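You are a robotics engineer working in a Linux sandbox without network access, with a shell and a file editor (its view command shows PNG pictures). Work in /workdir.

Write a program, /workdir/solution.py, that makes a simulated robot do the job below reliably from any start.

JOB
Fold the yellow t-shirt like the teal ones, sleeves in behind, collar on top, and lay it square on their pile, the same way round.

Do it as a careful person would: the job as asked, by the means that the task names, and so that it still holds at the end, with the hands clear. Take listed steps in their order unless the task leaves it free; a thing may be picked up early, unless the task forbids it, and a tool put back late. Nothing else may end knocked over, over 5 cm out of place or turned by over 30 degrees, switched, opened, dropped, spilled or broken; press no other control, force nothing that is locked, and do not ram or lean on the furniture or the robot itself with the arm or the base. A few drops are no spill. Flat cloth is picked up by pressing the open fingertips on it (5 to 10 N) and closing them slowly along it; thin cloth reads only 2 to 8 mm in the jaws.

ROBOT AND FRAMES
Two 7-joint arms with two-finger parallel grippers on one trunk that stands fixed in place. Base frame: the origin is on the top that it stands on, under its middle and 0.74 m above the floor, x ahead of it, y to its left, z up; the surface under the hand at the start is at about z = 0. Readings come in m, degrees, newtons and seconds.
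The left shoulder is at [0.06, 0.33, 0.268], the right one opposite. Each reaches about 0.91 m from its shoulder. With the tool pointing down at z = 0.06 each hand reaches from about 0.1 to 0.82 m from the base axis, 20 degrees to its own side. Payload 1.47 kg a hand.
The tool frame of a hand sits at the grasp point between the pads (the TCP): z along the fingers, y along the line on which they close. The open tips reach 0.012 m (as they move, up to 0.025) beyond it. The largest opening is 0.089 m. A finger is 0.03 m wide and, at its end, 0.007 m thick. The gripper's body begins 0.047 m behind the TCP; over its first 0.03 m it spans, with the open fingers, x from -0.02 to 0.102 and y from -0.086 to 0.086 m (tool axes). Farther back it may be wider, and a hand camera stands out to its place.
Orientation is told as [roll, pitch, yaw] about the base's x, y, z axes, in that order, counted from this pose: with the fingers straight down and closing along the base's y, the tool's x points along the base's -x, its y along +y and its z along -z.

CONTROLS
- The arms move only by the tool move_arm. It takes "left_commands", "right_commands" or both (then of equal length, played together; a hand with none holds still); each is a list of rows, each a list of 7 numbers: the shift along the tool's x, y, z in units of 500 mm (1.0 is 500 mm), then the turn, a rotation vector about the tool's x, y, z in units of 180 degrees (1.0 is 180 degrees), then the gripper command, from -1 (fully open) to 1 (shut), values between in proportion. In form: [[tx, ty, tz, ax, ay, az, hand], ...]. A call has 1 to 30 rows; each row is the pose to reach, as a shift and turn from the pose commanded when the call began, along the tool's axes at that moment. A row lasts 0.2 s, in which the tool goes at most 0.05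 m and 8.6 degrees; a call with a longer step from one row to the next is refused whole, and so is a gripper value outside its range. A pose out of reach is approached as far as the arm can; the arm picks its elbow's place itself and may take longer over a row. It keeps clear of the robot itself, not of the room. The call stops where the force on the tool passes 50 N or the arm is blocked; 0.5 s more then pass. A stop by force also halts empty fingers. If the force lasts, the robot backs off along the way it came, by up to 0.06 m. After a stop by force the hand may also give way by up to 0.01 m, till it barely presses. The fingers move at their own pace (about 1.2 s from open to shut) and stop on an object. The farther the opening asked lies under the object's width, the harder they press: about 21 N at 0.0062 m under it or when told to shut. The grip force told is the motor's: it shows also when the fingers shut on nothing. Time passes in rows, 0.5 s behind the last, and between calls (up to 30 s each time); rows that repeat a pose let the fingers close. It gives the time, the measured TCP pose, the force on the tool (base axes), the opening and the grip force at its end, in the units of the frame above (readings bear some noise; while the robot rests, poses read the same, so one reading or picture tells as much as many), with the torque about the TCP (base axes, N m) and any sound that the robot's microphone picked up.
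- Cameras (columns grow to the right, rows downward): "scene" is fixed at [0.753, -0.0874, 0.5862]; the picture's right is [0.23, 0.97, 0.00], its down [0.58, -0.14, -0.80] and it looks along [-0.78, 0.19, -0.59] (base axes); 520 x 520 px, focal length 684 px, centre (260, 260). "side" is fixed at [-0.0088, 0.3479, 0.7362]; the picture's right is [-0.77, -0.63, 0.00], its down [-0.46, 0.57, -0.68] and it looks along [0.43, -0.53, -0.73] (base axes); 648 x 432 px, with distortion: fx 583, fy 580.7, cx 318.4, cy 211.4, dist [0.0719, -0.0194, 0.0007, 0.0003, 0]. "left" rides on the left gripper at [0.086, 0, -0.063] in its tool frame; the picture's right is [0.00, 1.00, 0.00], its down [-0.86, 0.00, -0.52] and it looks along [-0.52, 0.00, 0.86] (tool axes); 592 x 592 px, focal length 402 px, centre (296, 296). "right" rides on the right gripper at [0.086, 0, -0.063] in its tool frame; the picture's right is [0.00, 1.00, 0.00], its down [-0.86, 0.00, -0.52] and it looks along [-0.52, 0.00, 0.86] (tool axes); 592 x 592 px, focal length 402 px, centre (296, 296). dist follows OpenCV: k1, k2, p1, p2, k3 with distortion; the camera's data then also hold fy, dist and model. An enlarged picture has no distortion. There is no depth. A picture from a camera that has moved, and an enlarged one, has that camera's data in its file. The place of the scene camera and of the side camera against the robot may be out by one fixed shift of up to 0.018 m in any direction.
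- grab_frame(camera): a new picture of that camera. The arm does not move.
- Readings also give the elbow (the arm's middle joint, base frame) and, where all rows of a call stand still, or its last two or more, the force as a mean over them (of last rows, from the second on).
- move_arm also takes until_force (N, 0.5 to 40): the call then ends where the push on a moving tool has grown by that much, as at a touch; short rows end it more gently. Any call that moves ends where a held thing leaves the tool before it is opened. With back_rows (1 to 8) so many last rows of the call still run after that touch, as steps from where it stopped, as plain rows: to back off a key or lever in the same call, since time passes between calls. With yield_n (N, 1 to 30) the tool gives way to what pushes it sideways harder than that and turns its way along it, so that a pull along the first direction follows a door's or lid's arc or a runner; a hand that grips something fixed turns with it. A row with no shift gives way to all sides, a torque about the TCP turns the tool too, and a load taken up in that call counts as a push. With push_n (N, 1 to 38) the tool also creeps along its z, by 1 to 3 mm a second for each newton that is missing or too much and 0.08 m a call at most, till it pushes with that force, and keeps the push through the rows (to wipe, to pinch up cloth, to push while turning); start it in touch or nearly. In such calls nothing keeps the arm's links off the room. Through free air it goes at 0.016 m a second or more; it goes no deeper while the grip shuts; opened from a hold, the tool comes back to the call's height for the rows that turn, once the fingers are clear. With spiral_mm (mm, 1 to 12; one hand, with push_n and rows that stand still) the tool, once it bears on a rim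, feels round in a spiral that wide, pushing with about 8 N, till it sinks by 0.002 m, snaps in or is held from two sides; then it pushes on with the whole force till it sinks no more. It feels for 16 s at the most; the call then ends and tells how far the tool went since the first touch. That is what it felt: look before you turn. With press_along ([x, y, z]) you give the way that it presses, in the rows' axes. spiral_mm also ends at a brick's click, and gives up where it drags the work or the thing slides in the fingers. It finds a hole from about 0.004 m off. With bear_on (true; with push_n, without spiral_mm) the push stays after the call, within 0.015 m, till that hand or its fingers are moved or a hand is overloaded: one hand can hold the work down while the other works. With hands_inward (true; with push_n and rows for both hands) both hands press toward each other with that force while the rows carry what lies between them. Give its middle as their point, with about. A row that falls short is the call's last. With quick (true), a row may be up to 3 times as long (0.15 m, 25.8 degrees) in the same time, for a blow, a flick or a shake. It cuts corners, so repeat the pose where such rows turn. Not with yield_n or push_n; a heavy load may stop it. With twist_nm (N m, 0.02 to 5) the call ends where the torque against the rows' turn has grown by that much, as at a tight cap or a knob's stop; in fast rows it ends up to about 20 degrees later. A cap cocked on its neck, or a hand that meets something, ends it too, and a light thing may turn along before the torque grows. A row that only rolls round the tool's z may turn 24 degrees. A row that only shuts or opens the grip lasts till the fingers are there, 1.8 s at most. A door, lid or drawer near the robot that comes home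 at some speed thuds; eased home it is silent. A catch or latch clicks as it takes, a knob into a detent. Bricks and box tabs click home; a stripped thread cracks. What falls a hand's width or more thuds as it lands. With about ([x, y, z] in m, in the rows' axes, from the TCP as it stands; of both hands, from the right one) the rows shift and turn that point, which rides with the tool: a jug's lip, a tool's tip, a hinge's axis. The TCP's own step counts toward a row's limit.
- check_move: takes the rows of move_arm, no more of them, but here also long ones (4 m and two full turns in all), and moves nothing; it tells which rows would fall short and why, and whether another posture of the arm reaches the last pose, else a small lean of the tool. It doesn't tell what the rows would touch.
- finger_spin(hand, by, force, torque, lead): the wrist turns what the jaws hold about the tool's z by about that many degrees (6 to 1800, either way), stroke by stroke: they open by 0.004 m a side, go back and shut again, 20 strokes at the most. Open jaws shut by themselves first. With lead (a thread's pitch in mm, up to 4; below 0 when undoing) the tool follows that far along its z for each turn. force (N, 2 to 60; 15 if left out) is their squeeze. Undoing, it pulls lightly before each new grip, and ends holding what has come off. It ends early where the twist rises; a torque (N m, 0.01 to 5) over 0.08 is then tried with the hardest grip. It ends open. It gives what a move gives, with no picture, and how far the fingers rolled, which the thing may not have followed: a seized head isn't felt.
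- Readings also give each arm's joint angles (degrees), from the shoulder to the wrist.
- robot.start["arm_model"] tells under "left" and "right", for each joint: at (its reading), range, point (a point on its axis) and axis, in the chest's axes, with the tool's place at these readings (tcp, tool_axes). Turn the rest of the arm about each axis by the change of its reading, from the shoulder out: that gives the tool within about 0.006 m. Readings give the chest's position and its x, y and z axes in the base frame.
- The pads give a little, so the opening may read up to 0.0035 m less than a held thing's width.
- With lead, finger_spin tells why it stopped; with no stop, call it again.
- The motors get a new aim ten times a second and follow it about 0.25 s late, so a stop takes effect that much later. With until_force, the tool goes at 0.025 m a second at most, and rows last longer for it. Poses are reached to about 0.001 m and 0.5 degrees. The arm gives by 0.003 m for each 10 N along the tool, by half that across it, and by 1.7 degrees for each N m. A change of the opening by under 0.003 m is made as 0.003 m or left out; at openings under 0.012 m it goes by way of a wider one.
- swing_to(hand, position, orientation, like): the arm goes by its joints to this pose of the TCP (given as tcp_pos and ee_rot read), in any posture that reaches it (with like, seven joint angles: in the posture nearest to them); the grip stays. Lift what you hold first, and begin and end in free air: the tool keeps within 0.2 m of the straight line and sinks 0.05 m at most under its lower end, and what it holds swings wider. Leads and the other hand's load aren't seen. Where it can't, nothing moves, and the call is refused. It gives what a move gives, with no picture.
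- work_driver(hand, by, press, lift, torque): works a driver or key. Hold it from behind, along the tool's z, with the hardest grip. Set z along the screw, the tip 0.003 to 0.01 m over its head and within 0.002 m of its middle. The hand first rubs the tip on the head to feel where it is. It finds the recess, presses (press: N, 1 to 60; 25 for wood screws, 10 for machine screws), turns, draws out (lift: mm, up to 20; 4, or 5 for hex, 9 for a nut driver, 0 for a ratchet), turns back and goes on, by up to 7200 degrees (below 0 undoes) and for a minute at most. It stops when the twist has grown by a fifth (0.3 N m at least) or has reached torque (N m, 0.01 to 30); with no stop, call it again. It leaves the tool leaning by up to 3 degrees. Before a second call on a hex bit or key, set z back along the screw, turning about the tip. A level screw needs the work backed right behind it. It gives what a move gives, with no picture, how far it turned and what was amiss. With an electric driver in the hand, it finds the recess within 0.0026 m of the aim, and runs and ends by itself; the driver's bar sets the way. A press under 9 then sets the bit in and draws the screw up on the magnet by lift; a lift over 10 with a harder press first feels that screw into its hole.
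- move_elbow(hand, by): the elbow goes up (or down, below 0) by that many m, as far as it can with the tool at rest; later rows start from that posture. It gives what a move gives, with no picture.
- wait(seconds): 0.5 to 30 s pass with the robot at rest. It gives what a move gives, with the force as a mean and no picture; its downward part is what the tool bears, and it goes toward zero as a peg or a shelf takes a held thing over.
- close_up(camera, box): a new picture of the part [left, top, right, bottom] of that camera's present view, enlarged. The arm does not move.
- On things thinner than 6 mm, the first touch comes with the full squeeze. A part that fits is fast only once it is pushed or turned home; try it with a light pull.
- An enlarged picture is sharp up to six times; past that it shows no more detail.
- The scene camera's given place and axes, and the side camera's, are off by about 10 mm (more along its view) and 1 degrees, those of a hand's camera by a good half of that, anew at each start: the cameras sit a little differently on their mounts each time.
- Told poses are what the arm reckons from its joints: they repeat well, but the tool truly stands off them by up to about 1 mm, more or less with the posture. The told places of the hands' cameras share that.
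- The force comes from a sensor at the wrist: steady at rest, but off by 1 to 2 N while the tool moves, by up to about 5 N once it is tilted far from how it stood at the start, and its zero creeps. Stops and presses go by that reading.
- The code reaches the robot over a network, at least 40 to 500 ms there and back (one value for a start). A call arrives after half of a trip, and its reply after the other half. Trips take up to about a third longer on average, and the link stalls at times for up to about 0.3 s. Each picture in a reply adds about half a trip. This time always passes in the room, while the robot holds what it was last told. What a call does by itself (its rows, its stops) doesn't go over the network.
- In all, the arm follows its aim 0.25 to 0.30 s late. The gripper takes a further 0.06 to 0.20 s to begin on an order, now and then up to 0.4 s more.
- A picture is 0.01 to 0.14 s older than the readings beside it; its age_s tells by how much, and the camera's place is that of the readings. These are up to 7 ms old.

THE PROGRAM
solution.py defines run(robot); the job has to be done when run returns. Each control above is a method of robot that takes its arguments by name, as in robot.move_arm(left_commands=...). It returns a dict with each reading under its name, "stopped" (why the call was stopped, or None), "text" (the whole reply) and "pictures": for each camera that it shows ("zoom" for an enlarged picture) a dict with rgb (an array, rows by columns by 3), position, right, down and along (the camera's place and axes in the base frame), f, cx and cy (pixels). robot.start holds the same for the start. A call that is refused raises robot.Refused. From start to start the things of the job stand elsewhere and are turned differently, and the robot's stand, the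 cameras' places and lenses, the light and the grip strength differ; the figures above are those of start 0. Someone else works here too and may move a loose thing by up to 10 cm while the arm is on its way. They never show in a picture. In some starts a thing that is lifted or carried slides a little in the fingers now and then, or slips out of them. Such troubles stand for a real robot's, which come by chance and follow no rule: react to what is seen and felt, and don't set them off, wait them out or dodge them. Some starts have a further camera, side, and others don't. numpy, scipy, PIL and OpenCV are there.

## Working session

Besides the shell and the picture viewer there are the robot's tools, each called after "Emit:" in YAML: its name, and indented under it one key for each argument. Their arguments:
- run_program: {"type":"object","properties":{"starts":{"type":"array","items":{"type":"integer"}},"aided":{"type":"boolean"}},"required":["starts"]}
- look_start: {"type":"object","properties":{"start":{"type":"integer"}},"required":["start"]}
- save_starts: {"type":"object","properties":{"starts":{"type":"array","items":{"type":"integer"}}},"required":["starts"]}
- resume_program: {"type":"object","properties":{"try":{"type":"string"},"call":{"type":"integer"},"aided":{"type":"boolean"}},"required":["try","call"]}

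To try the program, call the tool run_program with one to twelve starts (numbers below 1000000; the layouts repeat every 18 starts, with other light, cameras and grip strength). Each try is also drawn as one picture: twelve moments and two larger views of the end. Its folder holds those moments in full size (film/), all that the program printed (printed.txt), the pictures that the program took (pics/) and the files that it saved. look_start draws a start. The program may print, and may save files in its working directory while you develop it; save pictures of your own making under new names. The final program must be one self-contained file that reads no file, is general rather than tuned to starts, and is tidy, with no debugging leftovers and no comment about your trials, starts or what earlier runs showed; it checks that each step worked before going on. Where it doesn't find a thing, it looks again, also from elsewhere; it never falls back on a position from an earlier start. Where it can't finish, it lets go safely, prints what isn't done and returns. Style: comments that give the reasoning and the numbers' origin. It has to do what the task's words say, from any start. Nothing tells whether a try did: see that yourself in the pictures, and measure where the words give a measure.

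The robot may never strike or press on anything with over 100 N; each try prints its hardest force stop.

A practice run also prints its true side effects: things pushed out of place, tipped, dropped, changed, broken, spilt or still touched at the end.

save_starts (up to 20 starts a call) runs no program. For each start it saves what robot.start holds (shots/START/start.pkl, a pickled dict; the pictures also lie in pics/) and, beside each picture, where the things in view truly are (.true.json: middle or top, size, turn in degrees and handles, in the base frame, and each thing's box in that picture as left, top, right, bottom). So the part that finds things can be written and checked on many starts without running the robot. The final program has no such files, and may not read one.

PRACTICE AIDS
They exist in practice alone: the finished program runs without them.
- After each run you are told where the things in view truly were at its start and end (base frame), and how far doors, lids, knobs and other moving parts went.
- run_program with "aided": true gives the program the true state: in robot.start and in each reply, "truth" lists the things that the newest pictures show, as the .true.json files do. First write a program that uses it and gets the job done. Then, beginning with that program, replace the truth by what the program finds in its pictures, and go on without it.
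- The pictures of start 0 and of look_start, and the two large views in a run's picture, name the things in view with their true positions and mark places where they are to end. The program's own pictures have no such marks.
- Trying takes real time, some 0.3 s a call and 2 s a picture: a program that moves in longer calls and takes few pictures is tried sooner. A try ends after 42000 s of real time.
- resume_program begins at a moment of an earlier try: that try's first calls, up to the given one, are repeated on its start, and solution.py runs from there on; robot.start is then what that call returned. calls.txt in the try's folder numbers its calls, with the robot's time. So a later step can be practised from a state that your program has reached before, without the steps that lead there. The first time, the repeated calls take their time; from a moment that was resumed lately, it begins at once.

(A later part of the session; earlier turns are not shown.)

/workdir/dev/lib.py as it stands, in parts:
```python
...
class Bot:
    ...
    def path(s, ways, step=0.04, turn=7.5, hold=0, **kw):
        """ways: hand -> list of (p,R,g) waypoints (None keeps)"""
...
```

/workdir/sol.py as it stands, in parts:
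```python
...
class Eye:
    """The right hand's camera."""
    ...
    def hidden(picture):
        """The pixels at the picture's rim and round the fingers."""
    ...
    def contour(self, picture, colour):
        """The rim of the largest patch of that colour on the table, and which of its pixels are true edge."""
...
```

```bash
cd /workdir; cat stages.py; cat side.py; cat summ.sh; cat mo.py; ls runs | tail -15; ls runs/006_start0 runs/006_start0/pics; cat runs/006_start0/log.txt | cut -c1-260; nproc
```

```text
import sys,glob,os,re,ast; sys.path.insert(0,'dev')
from vis import *
import json
# usage: stages.py run pic[,pic] [starts]   (a*, b*, c*: shirt frame, h*: pile frame)
run=sys.argv[1]; names=sys.argv[2].split(','); 
dirs=sorted(glob.glob(f'runs/{run}_start*'),key=lambda d:int(d.split('start')[1]))
if len(sys.argv)>3 and sys.argv[3]!='all': dirs=[f'runs/{run}_start{s}' for s in sys.argv[3].split(',')]
res=float(os.environ.get('RES',0.0012)); cols=int(os.environ.get('COLS',6))
def truth(n):
    th={}
    for f in glob.glob(f'shots/{n%18}/pics/*.true.json'):
        for t in json.load(open(f))['things']: th[t['name']+('T' if t['centre'][2]>0.02 else '')]=t
    return th
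ims=[]
for nm in names:
  for d in dirs:
    n=int(d.split('start')[1]); th=truth(n)
    if not os.path.exists(f'{d}/{nm}.pkl'): continue
    p=pickle.load(open(f'{d}/{nm}.pkl','rb'))
    if nm[0] in 'hp' or os.environ.get('PILE'):
        t=th['folded teal t-shirtT']; o=np.array(t['centre'][:2]); a=np.radians(t['yaw']-90); u=np.array([np.cos(a),np.sin(a)]); ur,vr,z=(-0.14,0.14),(-0.13,0.13),0.055
    else:
        t=th['yellow t-shirt']; o=np.array(t['neck'][:2]); u=np.mean(t['own_corners'][:2],0)[:2]-o; u/=np.linalg.norm(u)
        ur,vr,z=((-0.04,0.42),(-0.15,0.15),0.008) if nm[0]!='c' or os.environ.get('FULL') else ((-0.04,0.24),(-0.13,0.13),0.018)
        if nm[0]=='a' or nm[:2]=='b+': vr=(-0.26,0.26 if nm[0]=='a' else 0.13)
    im=ortho(p,o,u,z,ur,vr,res); im=np.clip(im*(185/np.percentile(im[...,0],90)),0,255).astype(np.uint8)
    if not os.environ.get('NOGRID'): im=grid(im,ur,vr,res)
    cv2.putText(im,f'{n} {nm}',(30,30),0,0.6,(0,255,0),2); ims.append(im)
H=max(i.shape[0] for i in ims); ims=[np.pad(i,((0,H-i.shape[0]),(0,2),(0,0))) for i in ims]
rows=[np.hstack(ims[i:i+cols]) for i in range(0,len(ims),cols)]
W=max(r.shape[1] for r in rows)
cv2.imwrite(os.environ.get('OUT','view/a.png'),np.vstack([np.pad(r,((0,0),(0,W-r.shape[1]),(0,0))) for r in rows])[:,:,::-1])
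import cv2,numpy as np,sys,os
# usage: side.py run pic starts [out]: crops of the left camera's side views
run,nm=sys.argv[1:3]; ims=[]
for s in sys.argv[3].split(','):
    f=f'runs/{run}_start{s}/{nm}.png'
    if not os.path.exists(f): continue
    im=cv2.imread(f)
    if nm[0]!='d': im=im[::-1,::-1].copy()
    m=((im[...,2].astype(int)-im[...,0])>50)&(im[...,1]>0.5*im[...,2])&(im[...,0]<0.45*im[...,2]); m[:150 if nm[0] in 'de' else 280]=0
    n,l,st,c=cv2.connectedComponentsWithStats(m.astype(np.uint8)); i=1+st[1:,4].argmax(); x,y=c[i].astype(int)
    im=np.pad(im,((150,150),(150,150),(0,0)))
    im=cv2.resize(im[y+40:y+260,x+40:x+260],(270,270),interpolation=cv2.INTER_CUBIC) if nm[0] in 'de' else cv2.resize(im[y+150-55:y+150+85,x+150-120:x+150+120],(408,238),interpolation=cv2.INTER_CUBIC)
    cv2.putText(im,s+' '+nm,(5,20),0,0.6,(0,255,0),2); ims.append(im)
c=6 if nm[0] in 'de' else 4
while len(ims)%c: ims.append(ims[0]*0)
cv2.imwrite(sys.argv[4] if len(sys.argv)>4 else 'view/d.png',np.vstack([np.hstack(ims[i:i+c]) for i in range(0,len(ims),c)]))
#!/bin/bash
# usage: summ.sh RUN : mean z and top z at each picture, and the grip on the package
for d in $(ls -d runs/$1_start* | sort -t t -k3 -n); do echo -n "${d##*start}: "; grep PIC $d/log.txt | grep -E " (b-0|c0|h[r]*0) " | sed -E "s/.*PIC (\S+) .'centre': \[[^,]*, [^,]*, ([^]]*)\], 'top_z': ([0-9.]+).*/\1 \2 \3 |/" | tr '\n' ' '; grep -B1 "^fold " $d/log.txt | head -2 | grep -oE "op [0-9.]+|fold [0-9.]{5}" | tr '\n' ' '; grep "^layout" $d/log.txt | cut -d' ' -f3- | tr -d "'"; done
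import sys,cv2,numpy as np,os
# usage: mo.py out cols height files...
out,cols,h=sys.argv[1],int(sys.argv[2]),int(sys.argv[3]); fs=sys.argv[4:]
ims=[]
for f in fs:
    im=cv2.imread(f)
    if im is None: continue
    im=cv2.resize(im,(int(im.shape[1]*h/im.shape[0]),h),interpolation=cv2.INTER_AREA if h<im.shape[0] else cv2.INTER_CUBIC)
    cv2.putText(im,(os.path.basename(os.path.dirname(f))+'/' if os.environ.get('D') else '')+os.path.basename(f)[:-4],(4,16),0,0.5,(0,255,0),1); ims.append(im)
rows=[np.hstack(ims[i:i+cols]) for i in range(0,len(ims),cols)]
W=max(r.shape[1] for r in rows)
cv2.imwrite(out,np.vstack([np.pad(r,((0,0),(0,W-r.shape[1]),(0,0))) for r in rows]))
005_start7
005_start8
005_start9
006_start0
006_start1
006_start10
006_start12
006_start15
006_start17
006_start2
006_start3
006_start4
006_start7
006_start8
006_start9
runs/006_start0:
a0.pkl
a0.png
a1.pkl
a1.png
a2.pkl
a2.png
a3.pkl
a3.png
b+0.pkl
b+0.png
b-0.pkl
b-0.png
c0.pkl
c0.png
calls.txt
d0.pkl
d0.png
e0.pkl
e0.png
f0.pkl
f0.png
film
film.png
g0.pkl
g0.png
h0.pkl
h0.png
hr0.pkl
hr0.png
log.txt
p0.pkl
p0.png
pics
printed.txt
solution.py

runs/006_start0/pics:
000_left.json
000_left.png
000_right.json
000_right.png
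000_scene.json
000_scene.png
000_side.json
000_side.png
004_right.json
004_right.png
006_right.json
006_right.png
009_right.json
009_right.png
014_right.json
014_right.png
024_right.json
024_right.png
034_right.json
034_right.png
044_right.json
044_right.png
050_scene.json
050_scene.png
054_left.json
054_left.png
057_left.json
057_left.png
059_left.json
059_left.png
062_right.json
062_right.png
075_left.json
075_left.png
078_right.json
078_right.png
layout 0 {'pat': 1}
{'name': 'folded teal t-shirt', 'centre': [0.425, -0.343, 0.03], 'size': [0.18, 0.199, 0.02], 'yaw': 94.0, 'tilt': 0, 'foot_top_z': [0.02, 0.041]}
{'name': 'yellow t-shirt', 'centre': [0.278, 0.023, 0.002], 'corners': [[0.507, -0.087, 0.003], [0.452, 0.209, 0.002], [0.137, 0.231, 0.003], [0.221, -0.222, 0.003]], 'top_z': 0.009, 'own_corners': [[0.452, 0.209, 0.002], [0.507, -0.087, 0.003], [0.221, -0.222
== survey () after call 0
1 swing_to t=3.7 {'hand': 'left', 'position': [0.38, 0.28, 0.262], 'orientation': [np.float64(0.0), np.float64(0.0), np.float64(180.0)], 'like': [np.float64(8.880659150520243), -15, 0, 120, 0, 75, np.float64(8.880659150520243)]} 
      l [0.3801, 0.28, 0.2618] [0.2, 0.0, 179.9] F [0.0, 0.4, 0.2] op 0.0888 j [-4.7, -30.7, 11.2, 139.2, 6.2, 71.1, 2.8] e [-0.044, 0.311, 0.546]
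2 swing_to t=5.2 {'hand': 'right', 'position': [0.374442275282488, -0.05565875959774391, 0.2865574389069909], 'orientation': [np.float64(-3.1805546814635168e-15), np.float64(24.999999999999996), np.float64(-30.000000000000004)], 'like': [np.float64(30.90876183
      r [0.3741, -0.0558, 0.2869] [0.1, 24.8, -29.8] F [-0.5, 0.1, 0.2] op 0.0888 j [48.8, -3.1, -19.2, 111.3, 20.4, 84.9, -124.6] e [0.095, -0.3161, 0.563]
3 PIC a0 {'centre': [0.278, 0.023, 0.002], 'top_z': 0.009, 'own_corners': [[0.452, 0.209, 0.002], [0.507, -0.087, 0.003], [0.221, -0.222, 0.003], [0.137, 0.231, 0.003]], 'lies_open': 1.0, 'neck': [0.101, -0.01, 0.002]}
4 move_arm t=8.1 {} 
      l [0.3795, 0.2802, 0.1748] [-0.2, -0.3, -179.9] F [0.2, -0.2, -0.2] op 0.0297 j [-4.4, -25.5, 12.8, 150.0, 6.5, 55.5, 3.6] e [-0.0189, 0.3122, 0.5541]
      r [0.3504, -0.1811, 0.4218] [-0.4, 31.3, -90.3] F [0.1, -0.4, 0.2] op 0.0888 j [30.8, -37.2, -16.7, 123.6, 20.1, 83.6, -73.9] e [-0.0501, -0.4129, 0.5319]
5 PIC a1 {'centre': [0.278, 0.023, 0.002], 'top_z': 0.009, 'own_corners': [[0.452, 0.209, 0.002], [0.507, -0.087, 0.003], [0.221, -0.222, 0.003], [0.137, 0.231, 0.003]], 'lies_open': 1.0, 'neck': [0.101, -0.01, 0.002]}
6 move_arm t=10.9 {} 
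      l [0.3803, 0.2803, 0.1738] [0.0, 0.2, -179.9] F [0.4, 0.1, 0.1] op 0.0297 j [-4.3, -25.7, 12.7, 150.5, 6.7, 54.7, 3.5] e [-0.02, 0.3118, 0.5542]
      r [0.4513, -0.3841, 0.2475] [-0.2, 24.7, -60.2] F [-0.8, 0.1, 0.0] op 0.0888 j [33.9, -1.1, -51.3, 114.1, 15.7, 85.4, -141.0] e [0.106, -0.349, 0.5619]
7 PIC a2 {'centre': [0.278, 0.023, 0.002], 'top_z': 0.009, 'own_corners': [[0.452, 0.209, 0.002], [0.507, -0.087, 0.003], [0.221, -0.222, 0.003], [0.137, 0.231, 0.003]], 'lies_open': 1.0, 'neck': [0.101, -0.01, 0.002]}
8 move_arm t=13.3 {} 
      r [0.4551, -0.3409, 0.0895] [0.0, -0.1, -70.2] F [-0.5, 0.1, 0.0] op 0.0297 j [35.8, -0.7, -37.4, 143.2, -0.9, 37.2, -110.8] e [0.1088, -0.3341, 0.5619]
9 move_arm t=15.5 {'until_force': 2} stopped in row 7 (right hand): the force on the tool changed by as much as was asked; the commanded pose now lies on the row's line, as far along as the tool got
      r [0.4546, -0.3409, 0.065] [0.0, -0.1, -70.1] F [-0.3, -0.3, 0.0] op 0.0297 j [35.4, 3.8, -36.5, 144.2, 4.0, 32.7, -114.4] e [0.1279, -0.32, 0.5581]
10 move_arm t=19.3 {} 
      l [0.3801, 0.2802, 0.1747] [0.0, 0.2, -179.9] F [0.1, 0.1, 0.0] op 0.0297 j [-4.3, -25.8, 12.7, 150.4, 6.6, 54.9, 3.5] e [-0.021, 0.312, 0.554]
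      r [0.273, 0.0273, 0.4322] [-0.2, 20.2, -179.9] F [-0.2, -0.1, 0.1] op 0.0888 j [32.3, -20.5, 29.0, 105.4, -7.7, 82.4, 60.7] e [-0.0039, -0.3401, 0.5589]
11 PIC a3 {'centre': [0.278, 0.023, 0.002], 'top_z': 0.009, 'own_corners': [[0.452, 0.209, 0.002], [0.507, -0.087, 0.003], [0.221, -0.222, 0.003], [0.137, 0.231, 0.003]], 'lies_open': 1.0, 'neck': [0.101, -0.01, 0.002]}
shirt [ 0.1044 -0.0069] 9.613725469955082 L 0.3779261052349429 collar 0.012749449488986462 cuff 0.0858730093443634 lop 0.0008016158041615312 res 0.0005266223121292719 [-0.0033 -0.0002  0.0033  0.0005  0.006   0.0225]
pile [ 0.424  -0.3419] 2.3902270661256075 0.18665727560783135 0.16366892675564307 [-0.002  -0.001   0.0027  0.0075] top 0.04046670403306068
== fold_side (1,) after call 11
12 move_arm t=23.5 {} 
      l [0.4331, 0.1897, 0.0555] [-0.1, -0.2, -170.4] F [-0.1, 0.1, 0.0] op 0.0432 j [-3.0, 5.8, 23.2, 143.3, -4.3, 31.6, 33.5] e [0.1379, 0.3131, 0.5551]
      r [0.1689, 0.2201, 0.0557] [-0.1, -0.1, -170.4] F [-0.4, 0.2, 0.2] op 0.0432 j [56.3, 32.6, 25.1, 105.8, -18.5, 45.6, 81.4] e [0.1512, -0.1529, 0.4893]
13 move_arm t=24.6 {} 
      l [0.4344, 0.1893, 0.0289] [-0.1, -0.2, -170.4] F [0.2, 0.1, -0.1] op 0.0432 j [-2.1, 10.8, 21.7, 143.4, -8.8, 27.0, 36.7] e [0.1631, 0.3139, 0.5468]
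      r [0.1705, 0.2197, 0.0295] [0.0, -0.1, -170.4] F [-0.6, 0.0, 0.4] op 0.0432 j [57.1, 35.5, 23.7, 105.9, -20.0, 42.7, 82.1] e [0.156, -0.143, 0.4791]
14 move_arm t=27.6 {'push_n': 7} 
      l [0.4391, 0.1698, 0.0274] [-0.1, 0.3, -170.2] F [-0.1, 0.6, 5.8] op 0.0039 j [0.4, 12.6, 21.4, 141.3, -10.5, 27.1, 40.5] e [0.1721, 0.31, 0.5432]
      r [0.1742, 0.203, 0.0266] [-0.1, 0.2, -170.4] F [0.2, -0.9, 7.4] op 0.0032 j [55.9, 33.3, 23.6, 110.2, -20.1, 40.4, 81.8] e [0.1551, -0.1521, 0.487]
15 move_arm t=30.8 {} 
      l [0.4466, 0.1073, 0.038] [0.3, -0.2, -170.7] F [-0.3, -0.1, 0.6] op 0.0039 j [6.1, 16.3, 23.1, 133.7, -11.5, 31.7, 47.5] e [0.1861, 0.2961, 0.5359]
      r [0.2067, 0.0054, 0.0367] [0.2, 0.0, -170.4] F [-0.1, 0.2, 0.8] op 0.0028 j [39.3, 3.9, 26.5, 150.3, -4.2, 26.4, 60.0] e [0.097, -0.2691, 0.5571]
16 move_arm t=34.0 {} 
      l [0.4507, 0.0787, 0.1203] [0.3, -0.2, -170.7] F [-0.2, 0.2, 0.1] op 0.0299 j [6.8, 8.2, 26.2, 127.1, -4.6, 45.5, 45.4] e [0.1448, 0.296, 0.551]
      r [0.2113, -0.0244, 0.1193] [0.0, -0.1, -170.3] F [0.0, -0.2, -0.1] op 0.0299 j [39.7, -16.2, 24.4, 151.8, 9.7, 43.5, 46.5] e [0.019, -0.336, 0.5631]
17 move_arm t=36.8 {} 
      l [0.3809, 0.2794, 0.1742] [-0.3, -0.2, 179.9] F [-0.3, 0.3, -0.1] op 0.0299 j [-1.3, -25.0, 10.0, 149.9, 4.8, 55.1, 5.0] e [-0.0168, 0.319, 0.5551]
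      r [0.2745, 0.0231, 0.3812] [0.1, 19.8, -170.5] F [0.2, 0.1, 0.1] op 0.0888 j [30.5, -25.8, 28.8, 118.2, -2.9, 71.5, 49.4] e [-0.0269, -0.352, 0.5522]
18 PIC b+0 {'centre': [0.284, -0.003, 0.004], 'top_z': 0.023, 'own_corners': [[0.467, 0.067, 0.015], [0.507, -0.086, 0.002], [0.219, -0.218, 0.002], [0.191, -0.035, 0.02]], 'lies_open': 0.79, 'neck': [0.103, -0.003, 0.002]}
frame [ 0.1056 -0.0001] 8.924056903847235
== fold_side (-1,) after call 18
19 move_arm t=41.8 {} 
      l [0.2424, -0.1951, 0.0593] [0.3, 0.1, -171.0] F [0.1, 0.2, -0.5] op 0.0439 j [31.3, 38.4, 45.2, 106.0, -35.1, 50.2, 102.6] e [0.221, 0.1887, 0.475]
      r [0.4807, -0.0813, 0.0567] [0.0, 0.0, -170.7] F [-0.5, 0.2, -0.3] op 0.0432 j [18.8, 19.0, 11.9, 124.0, -6.4, 37.5, 25.9] e [0.193, -0.2728, 0.528]
20 move_arm t=44.8 {} 
      l [0.2398, -0.1945, 0.0277] [-0.3, 0.1, -171.1] F [0.1, 0.2, 0.3] op 0.0428 j [33.7, 41.5, 42.3, 105.9, -37.4, 47.6, 104.2] e [0.226, 0.1769, 0.462]
      r [0.4807, -0.0824, 0.0289] [0.0, 0.1, -171.2] F [-0.2, -0.1, 0.0] op 0.0432 j [19.4, 22.6, 11.0, 124.5, -7.7, 33.4, 27.2] e [0.208, -0.267, 0.5189]
21 move_arm t=48.4 {'push_n': 7} 
      l [0.2372, -0.1784, 0.0271] [0.3, 0.0, -171.0] F [0.2, -0.8, 6.4] op 0.0032 j [31.5, 38.9, 42.8, 110.6, -37.2, 44.9, 104.3] e [0.224, 0.188, 0.4719]
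      r [0.4798, -0.0623, 0.0265] [0.1, 0.4, -171.3] F [-0.4, -1.7, 6.9] op 0.0039 j [21.6, 24.2, 11.0, 122.4, -8.4, 33.7, 29.9] e [0.212, -0.2591, 0.5139]
22 move_arm t=51.5 {} 
      l [0.2063, 0.021, 0.0421] [-0.6, 0.2, -171.1] F [0.2, -0.2, 0.0] op 0.0032 j [-2.6, -2.9, 68.4, 154.7, 5.3, 27.1, 70.0] e [0.066, 0.2811, 0.5618]
      r [0.4657, -0.0, 0.0372] [0.0, -0.4, -171.3] F [-0.5, 0.0, 0.7] op 0.0039 j [27.0, 27.0, 12.5, 115.6, -8.7, 38.6, 36.3] e [0.214, -0.239, 0.506]
23 move_arm t=54.9 {} 
      l [0.2016, 0.0515, 0.124] [-0.4, -0.1, -171.2] F [0.0, -0.4, -0.4] op 0.0304 j [15.6, -31.1, 48.7, 155.2, 29.9, 50.9, 48.6] e [-0.0681, 0.3249, 0.5369]
      r [0.4609, 0.0294, 0.1195] [0.0, -0.4, -171.2] F [-0.4, 0.0, 0.1] op 0.0299 j [28.6, 20.8, 14.4, 109.3, -6.2, 51.1, 37.3] e [0.187, -0.246, 0.5239]
24 move_arm t=58.6 {} 
      l [0.3796, 0.2794, 0.1745] [0.0, 0.3, -179.9] F [0.2, -0.4, -0.7] op 0.0304 j [-1.7, -25.8, 10.3, 150.6, 5.5, 54.7, 4.6] e [-0.0209, 0.3179, 0.5537]
      r [0.2737, 0.026, 0.3808] [-0.3, 20.0, -171.2] F [-0.4, 0.0, 0.3] op 0.0883 j [29.9, -25.7, 29.5, 118.0, -2.7, 71.2, 50.2] e [-0.0269, -0.35, 0.552]
25 PIC b-0 {'centre': [0.282, 0.021, 0.007], 'top_z': 0.027, 'own_corners': [[0.467, 0.066, 0.015], [0.49, 0.021, 0.019], [0.189, 0.037, 0.027], [0.192, -0.029, 0.019]], 'lies_open': 0.52, 'neck': [0.106, -0.012, 0.002]}
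frame [ 0.1094 -0.0045] 8.085014137959753
== fold_hem () after call 25
26 move_arm t=63.1 {} 
      l [0.4449, 0.1201, 0.0595] [8.0, -0.3, -171.8] F [-0.3, 0.4, 0.1] op 0.0405 j [6.6, 9.6, 19.9, 139.2, 7.5, 27.8, 27.8] e [0.1549, 0.3009, 0.549]
      r [0.476, -0.0324, 0.0607] [-7.8, 0.2, -171.8] F [-0.1, 0.3, -0.1] op 0.04 j [23.3, 20.4, 10.5, 122.2, 6.0, 34.4, 20.0] e [0.194, -0.2619, 0.5251]
27 move_arm t=64.3 {} 
      l [0.4444, 0.1188, 0.031] [8.1, 0.0, -171.9] F [0.2, 0.1, -0.2] op 0.0405 j [7.5, 14.1, 19.0, 139.7, 5.6, 22.4, 28.8] e [0.1761, 0.2971, 0.5401]
      r [0.4747, -0.0311, 0.0315] [-7.8, 0.2, -171.8] F [-0.8, 0.1, 0.5] op 0.04 j [23.7, 24.1, 10.3, 122.7, 5.6, 30.2, 20.1] e [0.2089, -0.2539, 0.5139]
28 move_arm t=67.3 {'push_n': 7} 
      l [0.4484, 0.1001, 0.0286] [8.0, 0.4, -172.0] F [-0.8, 1.2, 6.6] op 0.0048 j [10.3, 16.3, 18.2, 137.4, 3.4, 22.2, 32.4] e [0.185, 0.2909, 0.535]
      r [0.473, -0.0109, 0.0272] [-8.2, 0.4, -172.0] F [-0.7, -1.6, 7.0] op 0.0039 j [25.7, 26.1, 10.4, 120.7, 5.2, 29.7, 22.3] e [0.214, -0.246, 0.5091]
29 move_arm t=70.8 {} 
      l [0.2041, 0.0707, 0.0509] [13.9, -15.5, -172.1] F [-0.2, 0.1, 0.2] op 0.0044 j [26.1, -12.8, 28.8, 164.1, 53.5, 33.2, 17.2] e [0.031, 0.3159, 0.5642]
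      r [0.2212, -0.0532, 0.0522] [-13.7, -15.6, -172.0] F [-0.1, 0.3, 0.2] op 0.0039 j [31.3, -4.8, 19.8, 156.1, 39.0, 36.8, 11.5] e [0.0719, -0.302, 0.5639]
30 move_arm t=74.0 {} 
      l [0.2032, 0.0705, 0.1368] [14.0, -15.4, -172.1] F [-0.8, 0.0, -0.8] op 0.0304 j [24.2, -32.4, 24.9, 161.3, 42.8, 54.5, 28.3] e [-0.055, 0.3579, 0.5409]
      r [0.2207, -0.0537, 0.1377] [-13.8, -15.5, -172.1] F [-0.5, 0.4, 0.0] op 0.0299 j [29.7, -20.3, 18.0, 152.8, 33.1, 55.0, 19.1] e [0.004, -0.3431, 0.5601]
31 move_arm t=77.8 {} 
      l [0.3798, 0.2808, 0.175] [-0.1, 0.0, -179.7] F [-0.3, -0.1, -0.3] op 0.0304 j [0.3, -25.4, 8.2, 150.3, 4.2, 55.0, 5.6] e [-0.019, 0.3231, 0.555]
      r [0.2371, -0.0453, 0.2514] [0.1, 20.0, -81.4] F [-0.6, -0.2, 0.3] op 0.0888 j [52.1, -39.1, -2.2, 151.6, 16.4, 55.0, -56.3] e [-0.0268, -0.445, 0.528]
32 PIC c0 {'centre': [0.211, 0.011, 0.015], 'top_z': 0.057, 'own_corners': [[0.214, 0.033, 0.057], [0.223, -0.012, 0.05], [0.19, 0.038, 0.017], [0.195, -0.028, 0.013]], 'lies_open': 0.25, 'neck': [0.109, -0.01, 0.002]}
== pick () after call 32
33 move_arm t=80.0 {} 
      r [0.2832, 0.02, 0.0799] [-25.2, 0.1, -82.7] F [-0.6, 0.0, 0.1] op 0.0515 j [52.6, 16.4, -3.5, 121.8, 19.9, 62.7, -60.7] e [0.1432, -0.226, 0.5339]
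34 move_arm t=81.3 {} 
      r [0.2831, 0.0202, 0.0392] [-25.2, -0.1, -82.8] F [-1.1, 0.1, 0.4] op 0.0515 j [52.2, 21.4, -2.6, 122.4, 21.0, 57.3, -62.3] e [0.1569, -0.2082, 0.5223]
35 move_arm t=84.8 {'push_n': 9} 
      r [0.2538, 0.0174, 0.0289] [-24.7, 0.1, -82.6] F [1.8, -0.4, 7.0] op 0.0103 j [53.6, 19.4, -0.9, 127.8, 22.4, 52.8, -61.5] e [0.1479, -0.212, 0.5272]
36 move_arm t=87.6 {} 
      r [0.1835, 0.0071, 0.2667] [-0.3, -0.2, -82.7] F [-0.4, -0.3, 0.3] op 0.0092 j [63.7, -22.7, 5.2, 132.6, 2.3, 70.3, -29.6] e [0.027, -0.3858, 0.5589]
fold 0.17501522069396247 hang 0.15276467018294893
37 PIC d0 {'centre': [0.178, 0.009, 0.187], 'top_z': 0.268, 'own_corners': [[0.159, 0.053, 0.087], [0.161, -0.044, 0.081], [0.168, 0.041, 0.181], [0.187, -0.033, 0.174]], 'lies_open': 0.1, 'neck': [0.198, 0.004, 0.087]}
== carry () after call 37
38 move_arm t=94.8 {} 
      r [0.3329, -0.3456, 0.2612] [44.7, 0.1, 92.4] F [-1.1, 0.5, -0.2] op 0.0071 j [17.3, -0.9, -18.0, 115.3, -2.6, 110.1, 87.1] e [0.1081, -0.3318, 0.562]
39 move_arm t=98.0 {} 
      l [0.4585, -0.0765, 0.2441] [-0.3, -38.6, -97.6] F [-0.2, 0.6, -0.8] op 0.0888 j [12.5, 8.1, 24.2, 114.5, 43.4, 47.1, 91.0] e [0.1419, 0.29, 0.5509]
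40 PIC e0 {'centre': [0.313, -0.35, 0.182], 'top_z': 0.262, 'own_corners': [[0.312, -0.378, 0.073], [0.303, -0.322, 0.072], [0.314, -0.381, 0.176], [0.295, -0.317, 0.173]], 'lies_open': 0.1, 'neck': [0.283, -0.341, 0.093]}
== lay () after call 40
41 move_arm t=102.7 {} 
      r [0.5056, -0.3385, 0.0679] [50.7, -0.2, 92.1] F [-2.0, 0.4, 1.2] op 0.0071 j [9.5, 52.2, -14.6, 72.8, 6.3, 106.9, 81.7] e [0.3211, -0.2999, 0.4069]
42 PIC f0 {'centre': [0.43, -0.343, 0.055], 'top_z': 0.09, 'own_corners': [[0.33, -0.393, 0.053], [0.325, -0.291, 0.056], [0.426, -0.379, 0.052], [0.416, -0.304, 0.053]], 'lies_open': 0.25, 'neck': [0.331, -0.331, 0.052]}
== release () after call 42
43 move_arm t=106.6 {} 
      r [0.5348, -0.3367, 0.165] [20.9, -0.2, 92.4] F [-0.4, -0.2, 0.1] op 0.0304 j [14.5, 22.1, -17.4, 97.9, 4.8, 81.9, 83.1] e [0.2161, -0.306, 0.521]
44 PIC g0 {'centre': [0.431, -0.343, 0.055], 'top_z': 0.08, 'own_corners': [[0.331, -0.393, 0.051], [0.326, -0.29, 0.055], [0.426, -0.38, 0.052], [0.417, -0.304, 0.053]], 'lies_open': 0.26, 'neck': [0.331, -0.331, 0.051]}
== inspect () after call 44
45 move_arm t=108.6 {} 
      r [0.4317, -0.2913, 0.2464] [-0.4, 25.2, 92.4] F [-0.6, -0.4, 0.1] op 0.0883 j [28.8, -14.7, -8.0, 130.5, -27.0, 74.2, 118.6] e [0.042, -0.348, 0.565]
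46 PIC h0 {'centre': [0.431, -0.343, 0.055], 'top_z': 0.08, 'own_corners': [[0.331, -0.393, 0.051], [0.326, -0.29, 0.055], [0.426, -0.38, 0.052], [0.417, -0.304, 0.053]], 'lies_open': 0.26, 'neck': [0.331, -0.331, 0.051]}
== pat () after call 46
47 move_arm t=112.3 {} 
      r [0.4961, -0.3376, 0.1063] [-0.3, -12.4, -177.7] F [-0.1, -0.3, 0.2] op 0.0883 j [26.7, 13.9, -28.7, 121.2, 6.9, 59.3, -8.5] e [0.1741, -0.3011, 0.5411]
48 move_arm t=115.3 {'until_force': 5} stopped in row 10 (right hand): the force on the tool changed by as much as was asked; the commanded pose now lies on the row's line, as far along as the tool got
      r [0.4978, -0.3385, 0.063] [-0.2, -11.8, -177.9] F [-0.4, -0.6, 2.7] op 0.0888 j [25.2, 18.8, -26.9, 123.2, 10.0, 52.3, -10.5] e [0.1959, -0.293, 0.5298]
49 move_arm t=116.5 {} 
      r [0.4947, -0.3394, 0.1067] [0.3, -11.9, -177.5] F [-0.4, -0.1, -0.1] op 0.0883 j [26.3, 13.0, -28.1, 122.2, 5.8, 58.3, -8.0] e [0.1711, -0.3031, 0.5431]
50 move_arm t=117.5 {} 
      r [0.4517, -0.3406, 0.1067] [0.0, -11.9, -177.4] F [-0.4, 0.1, 0.1] op 0.0883 j [27.3, 4.9, -28.7, 131.6, 1.8, 56.0, -5.4] e [0.1351, -0.3199, 0.556]
51 move_arm t=120.4 {'until_force': 5} stopped in row 10 (right hand): the force on the tool changed by as much as was asked; the commanded pose now lies on the row's line, as far along as the tool got
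      r [0.4522, -0.3404, 0.0645] [0.0, -12.0, -177.4] F [-1.4, 0.2, 3.0] op 0.0888 j [26.2, 10.9, -27.4, 133.2, 5.4, 49.3, -7.9] e [0.1611, -0.3071, 0.5471]
52 move_arm t=121.4 {} 
      r [0.4505, -0.3413, 0.1063] [0.1, -12.2, -177.9] F [-0.6, 0.0, -0.2] op 0.0883 j [26.6, 4.9, -28.1, 131.7, 1.7, 56.1, -4.9] e [0.1349, -0.3201, 0.5559]
53 move_arm t=122.5 {} 
      r [0.4064, -0.3423, 0.1073] [0.0, -12.0, -177.4] F [-0.8, -0.3, 0.3] op 0.0883 j [26.5, -4.1, -27.9, 140.9, -3.3, 54.7, -1.6] e [0.0941, -0.3409, 0.5641]
54 move_arm t=125.4 {'until_force': 5} stopped in row 10 (right hand): the force on the tool changed by as much as was asked; the commanded pose now lies on the row's line, as far along as the tool got
      r [0.4077, -0.3422, 0.065] [0.0, -11.9, -177.9] F [-1.0, 0.2, 3.5] op 0.0888 j [26.1, 2.8, -27.6, 142.6, 0.7, 46.8, -4.3] e [0.1249, -0.325, 0.5579]
55 move_arm t=126.3 {} 
      r [0.4059, -0.3435, 0.1069] [0.1, -12.1, -177.2] F [-1.0, 0.0, 0.0] op 0.0883 j [25.8, -4.0, -27.4, 140.9, -3.4, 54.8, -1.8] e [0.0939, -0.3399, 0.564]
56 move_arm t=128.7 {} 
      r [0.5243, -0.3381, 0.2246] [-0.1, -0.1, 121.9] F [-0.7, -0.5, -0.1] op 0.0299 j [23.4, -0.8, -24.3, 118.3, -0.3, 62.3, 57.3] e [0.1089, -0.3319, 0.5621]
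57 PIC p0 {'centre': [0.432, -0.344, 0.053], 'top_z': 0.073, 'own_corners': [[0.331, -0.393, 0.05], [0.327, -0.289, 0.055], [0.426, -0.38, 0.049], [0.418, -0.304, 0.053]], 'lies_open': 0.27, 'neck': [0.332, -0.333, 0.052]}
== inspect () after call 57
58 move_arm t=131.0 {} 
      r [0.432, -0.2912, 0.247] [0.1, 24.8, 92.6] F [-0.1, -0.1, 0.0] op 0.0883 j [26.5, -14.4, -6.1, 130.1, -26.0, 74.3, 117.5] e [0.0421, -0.345, 0.5649]
59 PIC hr0 {'centre': [0.432, -0.344, 0.053], 'top_z': 0.073, 'own_corners': [[0.331, -0.393, 0.05], [0.327, -0.289, 0.055], [0.426, -0.38, 0.049], [0.418, -0.304, 0.053]], 'lies_open': 0.27, 'neck': [0.332, -0.333, 0.052]}
wall 3071.3240869045258
2
```

View /workdir/runs/006_start0/film.png

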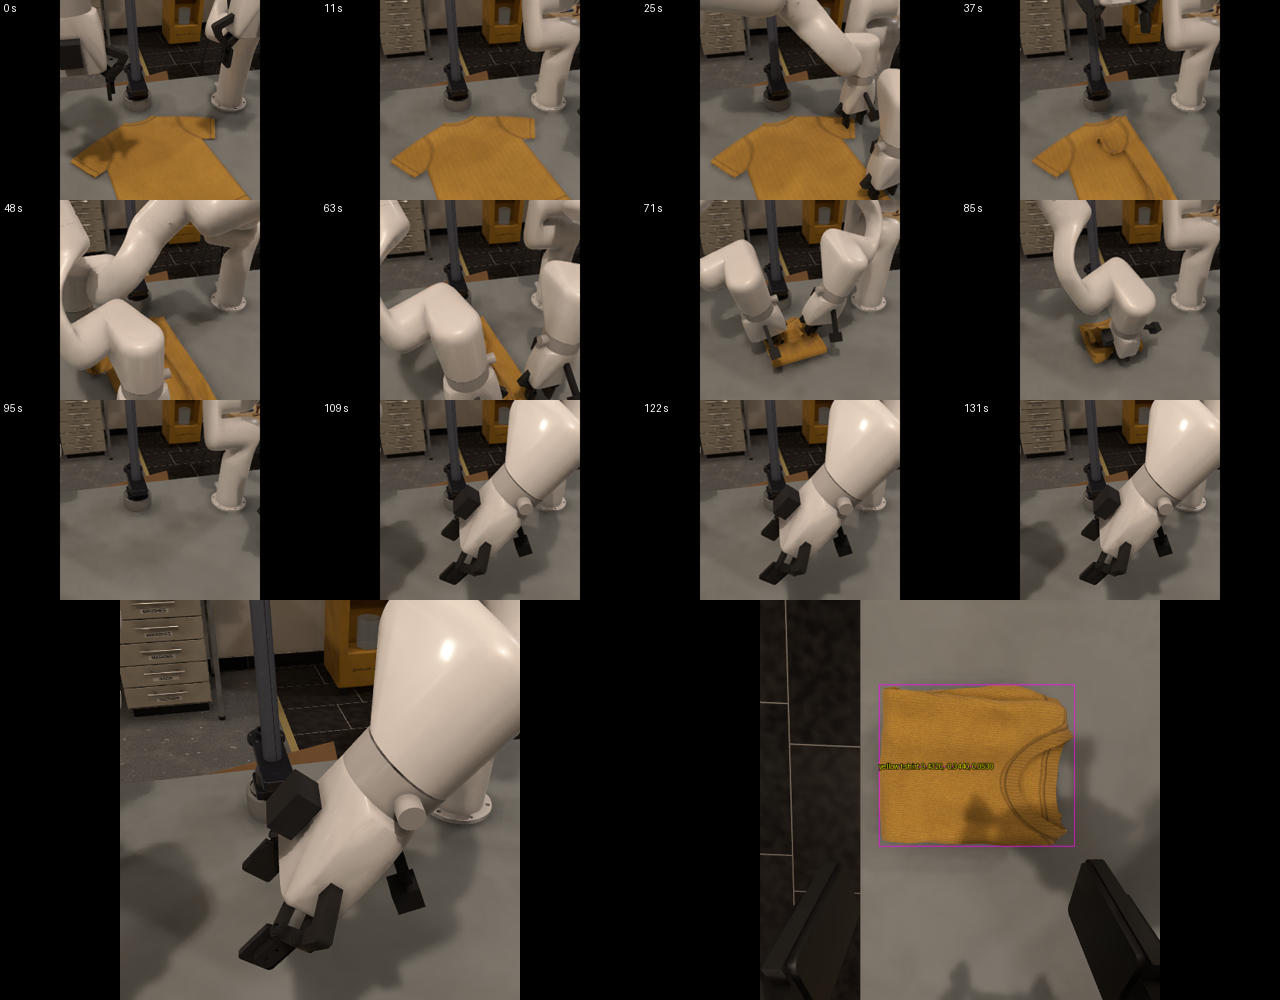

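```bash
cd /workdir; cat > /tmp/chk.py <<'E'
import sys,glob,pickle,json; sys.path.insert(0,'/workdir')
from sol import *
np.set_printoptions(precision=4,suppress=True,linewidth=200)
def truth(n):
    th={}
    for f in glob.glob(f'shots/{n%18}/pics/*.true.json'):
        for t in json.load(open(f))['things']: th[t['name']+('T' if t['centre'][2]>0.02 else '')]=t
    return th
ims=[]
for d in sorted(glob.glob('runs/006_start*'),key=lambda d:int(d.split('start')[1])):
    n=int(d.split('start')[1]); e=Eye(None); P={}
    s=''
    for nm,col in (('a0','yellow'),('a1','yellow'),('a1','teal'),('a2','teal'),('a3','yellow'),('b+0','yellow'),('b-0','yellow'),('c0','yellow'),('hr0','yellow')):
        p=dict(pickle.load(open(f'{d}/{nm}.pkl','rb')),opening=0.089); P[nm]=p
        try:
            px,cl=e.contour(p,col); s+=f' {nm}{col[0]} {cl.mean():.2f}'
        except Trouble: s+=f' {nm}{col[0]} none'
        if n in (0,10) and col=='yellow' or nm=='a2' and n in(0,10):
            im=p['rgb'].copy(); h=e.hidden(p); im[h]=im[h]//2+np.array([0,0,100],np.uint8); ims.append(cv2.resize(im,(300,300)))
    print(n,s)
cv2.imwrite('view/a.png',np.vstack([np.hstack(ims[i:i+4]) for i in range(0,16,4)])[:,:,::-1])
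E
python3 /tmp/chk.py; grep -h "^shirt" runs/005_start*/log.txt | cut -c1-220; echo;  grep -h "^shirt" runs/006_start*/log.txt | cut -c1-220; sed -n '/def survey/,/def fold_side/p' runs/005_start7/solution.py
```

```text
0  a0y 0.80 a1y 1.00 a1t 0.81 a2t 1.00 a3y 0.98 b+0y 0.97 b-0y 1.00 c0y 1.00 hr0y 1.00
1  a0y 0.70 a1y 0.90 a1t 0.75 a2t 1.00 a3y 0.98 b+0y 0.97 b-0y 1.00 c0y 1.00 hr0y 1.00
2  a0y 0.82 a1y 1.00 a1t 0.70 a2t 1.00 a3y 0.99 b+0y 0.97 b-0y 1.00 c0y 1.00 hr0y 0.99
3  a0y 0.74 a1y 0.93 a1t 1.00 a2t 1.00 a3y 0.97 b+0y 0.97 b-0y 1.00 c0y 1.00 hr0y 1.00
4  a0y 0.78 a1y 1.00 a1t 0.64 a2t 1.00 a3y 0.99 b+0y 0.96 b-0y 1.00 c0y 1.00 hr0y 1.00
7  a0y 0.82 a1y 0.96 a1t 1.00 a2t 1.00 a3y 0.96 b+0y 0.96 b-0y 1.00 c0y 1.00 hr0y 0.98
8  a0y 0.67 a1y 0.91 a1t 0.74 a2t 1.00 a3y 0.98 b+0y 0.97 b-0y 1.00 c0y 1.00 hr0y 0.99
9  a0y 0.78 a1y 0.96 a1t 1.00 a2t 1.00 a3y 0.98 b+0y 0.97 b-0y 1.00 c0y 1.00 hr0y 1.00
10  a0y 0.83 a1y 1.00 a1t 0.69 a2t 1.00 a3y 1.00 b+0y 0.97 b-0y 1.00 c0y 1.00 hr0y 1.00
12  a0y 0.72 a1y 0.90 a1t 1.00 a2t 1.00 a3y 0.96 b+0y 0.95 b-0y 1.00 c0y 1.00 hr0y 0.98
15  a0y 0.73 a1y 0.95 a1t 0.86 a2t 1.00 a3y 0.98 b+0y 0.97 b-0y 1.00 c0y 1.00 hr0y 1.00
17  a0y 0.62 a1y 0.86 a1t 0.75 a2t 1.00 a3y 1.00 b+0y 0.98 b-0y 1.00 c0y 1.00 hr0y 1.00
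shirt [ 0.1014 -0.0098] 10.312092501254666 L 0.3829655170338706 collar 0.013615536364356333 cuff 0.0893863568856462 lop 0.0006709422309740557 res 0.0007139867329384125 [-0.0033 -0.0015 -0.0035 -0.0043  0.0078  0.0108]
shirt [0.1767 0.0057] 11.325763700738353 L 0.3846994002350318 collar 0.013321598991673352 cuff 0.08768625487420302 lop 0.0006780718521454579 res 0.0006489630266495736 [ 0.0063  0.0015  0.0113 -0.0041  0.0048 -0.007 ]
shirt [0.1064 0.0281] 8.446139278320928 L 0.38378596144183996 collar 0.01335074615940144 cuff 0.0901541054773261 lop 0.0029766621379640076 res 0.0007111100949709588 [-0.0008  0.0012 -0.0076  0.0018  0.0023  0.0043]
shirt [0.1174 0.0111] 11.52127994626186 L 0.3848839411188525 collar 0.013303238018045909 cuff 0.08808273558631233 lop 0.0004958075015761185 res 0.00041879371674643546 [ 0.0013 -0.0039 -0.0061 -0.0076 -0.0062  0.006 ]
shirt [0.1259 0.1284] -10.946296754117114 L 0.38249876028602625 collar 0.013151957056818719 cuff 0.09995261163045759 lop 0.002701846994517851 res 0.0005043386481083475 [ 0.0079  0.0023 -0.0035 -0.0007 -0.0103  0.0016]
shirt [ 0.1184 -0.0991] 10.578661222546163 L 0.38344042691302394 collar 0.013699122377568533 cuff 0.08996243744457204 lop 0.0005674450164606432 res 0.0004113244814652058 [-0.0026  0.0023 -0.0006 -0.0024 -0.0005  0.0074]
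shirt [0.0922 0.0251] 5.808676285175365 L 0.38386715227052604 collar 0.013554582237710541 cuff 0.08951457342809686 lop 0.0006905531155380686 res 0.0003937383570848318 [-0.0026  0.0007  0.0062  0.0085  0.0052 -0.0017]
shirt [ 0.137 -0.004] 2.3867367893081286 L 0.38400293641346805 collar 0.013083736153664814 cuff 0.08834453093595451 lop 0.0008322276954000169 res 0.0006121373499344215 [ 0.0041 -0.0008  0.0034 -0.0003 -0.0029 -0.0054]
shirt [0.1926 0.0221] 2.860143407142793 L 0.38388277477096333 collar 0.013084819698549561 cuff 0.09631716799653903 lop 0.0012286408628619991 res 0.0006766688928379811 [-0.0063 -0.0023 -0.0028  0.0047 -0.0081  0.0019]
shirt [0.163  0.0661] -2.5652176894952627 L 0.38314721546937747 collar 0.01303491236750013 cuff 0.09439984935863457 lop 0.0012097467544786376 res 0.0006111101753355106 [ 0.0047 -0.0018  0.001  -0.0068 -0.012  -0.0052]
shirt [0.106  0.0077] 3.1203493441183925 L 0.3848482454417197 collar 0.013185582638454629 cuff 0.08627995058788593 lop 0.0008105154609449372 res 0.000497894950958915 [-0.0016  0.0033  0.0006 -0.0037 -0.0103  0.0036]

shirt [ 0.1044 -0.0069] 9.613725469955082 L 0.3779261052349429 collar 0.012749449488986462 cuff 0.0858730093443634 lop 0.0008016158041615312 res 0.0005266223121292719 [-0.0033 -0.0002  0.0033  0.0005  0.006   0.0225]
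shirt [0.1791 0.0044] 11.519439382742155 L 0.3815041391408269 collar 0.013392052376771288 cuff 0.08782289677133714 lop 0.000711188780904604 res 0.0008509855727841843 [ 0.0066  0.0009  0.0154 -0.0041  0.0065 -0.0107]
shirt [ 0.1183 -0.0657] 15.76025396129761 L 0.37941065649354117 collar 0.012799171796872118 cuff 0.08651706754108959 lop 0.0005518617772909327 res 0.0006168153511287227 [-0.0021 -0.003   0.0005 -0.009   0.0022 -0.0047]
shirt [0.0828 0.0985] -14.81022211620503 L 0.3814246360899325 collar 0.013586228748582787 cuff 0.08688356999759582 lop 0.0008057772083496558 res 0.00041485988586678255 [-0.0028 -0.0016  0.0143 -0.0018 -0.0167  0.0163]
shirt [0.1198 0.0098] 11.781586102105845 L 0.3814086557158648 collar 0.013101607358027447 cuff 0.08759646097774362 lop 0.0004414452442574727 res 0.0007074088469216712 [ 0.0008 -0.0033 -0.0019 -0.0056 -0.0038  0.0016]
shirt [0.1285 0.1275] -10.90495501830272 L 0.37980749656232105 collar 0.013501305799777494 cuff 0.08589729310708721 lop 0.000589035025703456 res 0.00047158077112036714 [ 0.006   0.0028  0.0001  0.0013 -0.006   0.002 ]
shirt [ 0.1199 -0.0992] 10.752319363737344 L 0.38063125182869106 collar 0.013118288746669052 cuff 0.08766415923528109 lop 0.000601054321411838 res 0.0004154785529329892 [-0.0043  0.0016  0.0031 -0.0028  0.0026  0.0042]
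shirt [0.0933 0.0257] 5.6887224064946516 L 0.3825291644473911 collar 0.013239840640740247 cuff 0.08849289378921066 lop 0.0005861387953938229 res 0.000404863364987299 [-0.0027  0.      0.0088  0.0085  0.0049  0.0002]
shirt [ 0.1098 -0.0823] 12.690877045991947 L 0.3789977980779018 collar 0.012978578577098913 cuff 0.08646902191795892 lop 0.0006179009959835024 res 0.0004934558787566856 [-0.0053 -0.0015  0.0174 -0.0016  0.0082  0.0081]
shirt [0.1945 0.0227] 2.699783394541685 L 0.37978316401090617 collar 0.01370785129316913 cuff 0.08679792442485212 lop 0.0013328951600988111 res 0.0007834613666949147 [-0.006  -0.0031  0.0018  0.0033 -0.0078 -0.0003]
shirt [0.1651 0.0653] -2.453878521620558 L 0.38003866265006453 collar 0.013466406616967536 cuff 0.08633148298948748 lop 0.0008040872308875374 res 0.0008678579380828151 [ 0.0039 -0.0018  0.0048 -0.0064 -0.0093 -0.0075]
shirt [0.1098 0.0094] 2.6589481048993533 L 0.37817565172078965 collar 0.012615848618409014 cuff 0.0868896009457401 lop 0.0007311393779096164 res 0.000541734615212983 [-0.0022  0.0001  0.0083 -0.0063 -0.0103  0.0104]
    def survey(self):
        arms, eye = self.arms, self.eye
        pictures = [dict(arms.robot.start["pictures"]["right"], opening=WIDE)]
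        middle = np.array([0.31, 0.02])
        for yaw, place, height in ((0, middle, 0.52), (-90, middle + [0.02, -0.17], 0.52)):
            arms.move(left=[(self.aside[0] + UP * 0.1, attitude(45 - yaw), 0.03)], right=[eye.pose_over(place, height, yaw)])
            pictures.append(eye.picture())
        middle = eye.outline(pictures[1], "yellow", 0.003)[0].mean(axis=0)
        place = eye.outline(pictures[2], "teal", 0.03)[0].mean(axis=0)
        pile = self.look(place, 0.38, -90)
        place = Pile(eye.outline(pile, "teal", 0.03)[0]).frame.origin
        arms.move(right=[(np.array([*place, 0.12]), attitude(-90), 0.03), (np.array([*place, 0.065]), attitude(-90), 0.03)])
        arms.play(arms.lines({"right": [(np.array([*place, 0.0]), attitude(-90), 0.03)]}, 0.005), until_force=2)
        self.pile_top = arms.pose("right")[0][2]
        via = {"left": self.aside, "right": (np.array([max(place[0], 0.35), place[1] + 0.05, 0.2]), attitude(-110), WIDE)}
        pictures.append(self.look(middle + [0.03, 0.0], 0.52, -180, via))
        self.residual = eye.calibrate(pictures)
        self.pile = Pile(eye.outline(pile, "teal", self.pile_top - 0.01)[0])
        self.points = eye.outline(pictures[-1], "yellow", 0.003)[0]
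        self.shirt = FlatShirt(self.points)
        self.frame = self.shirt.frame

    def fold_side(self, side):
```

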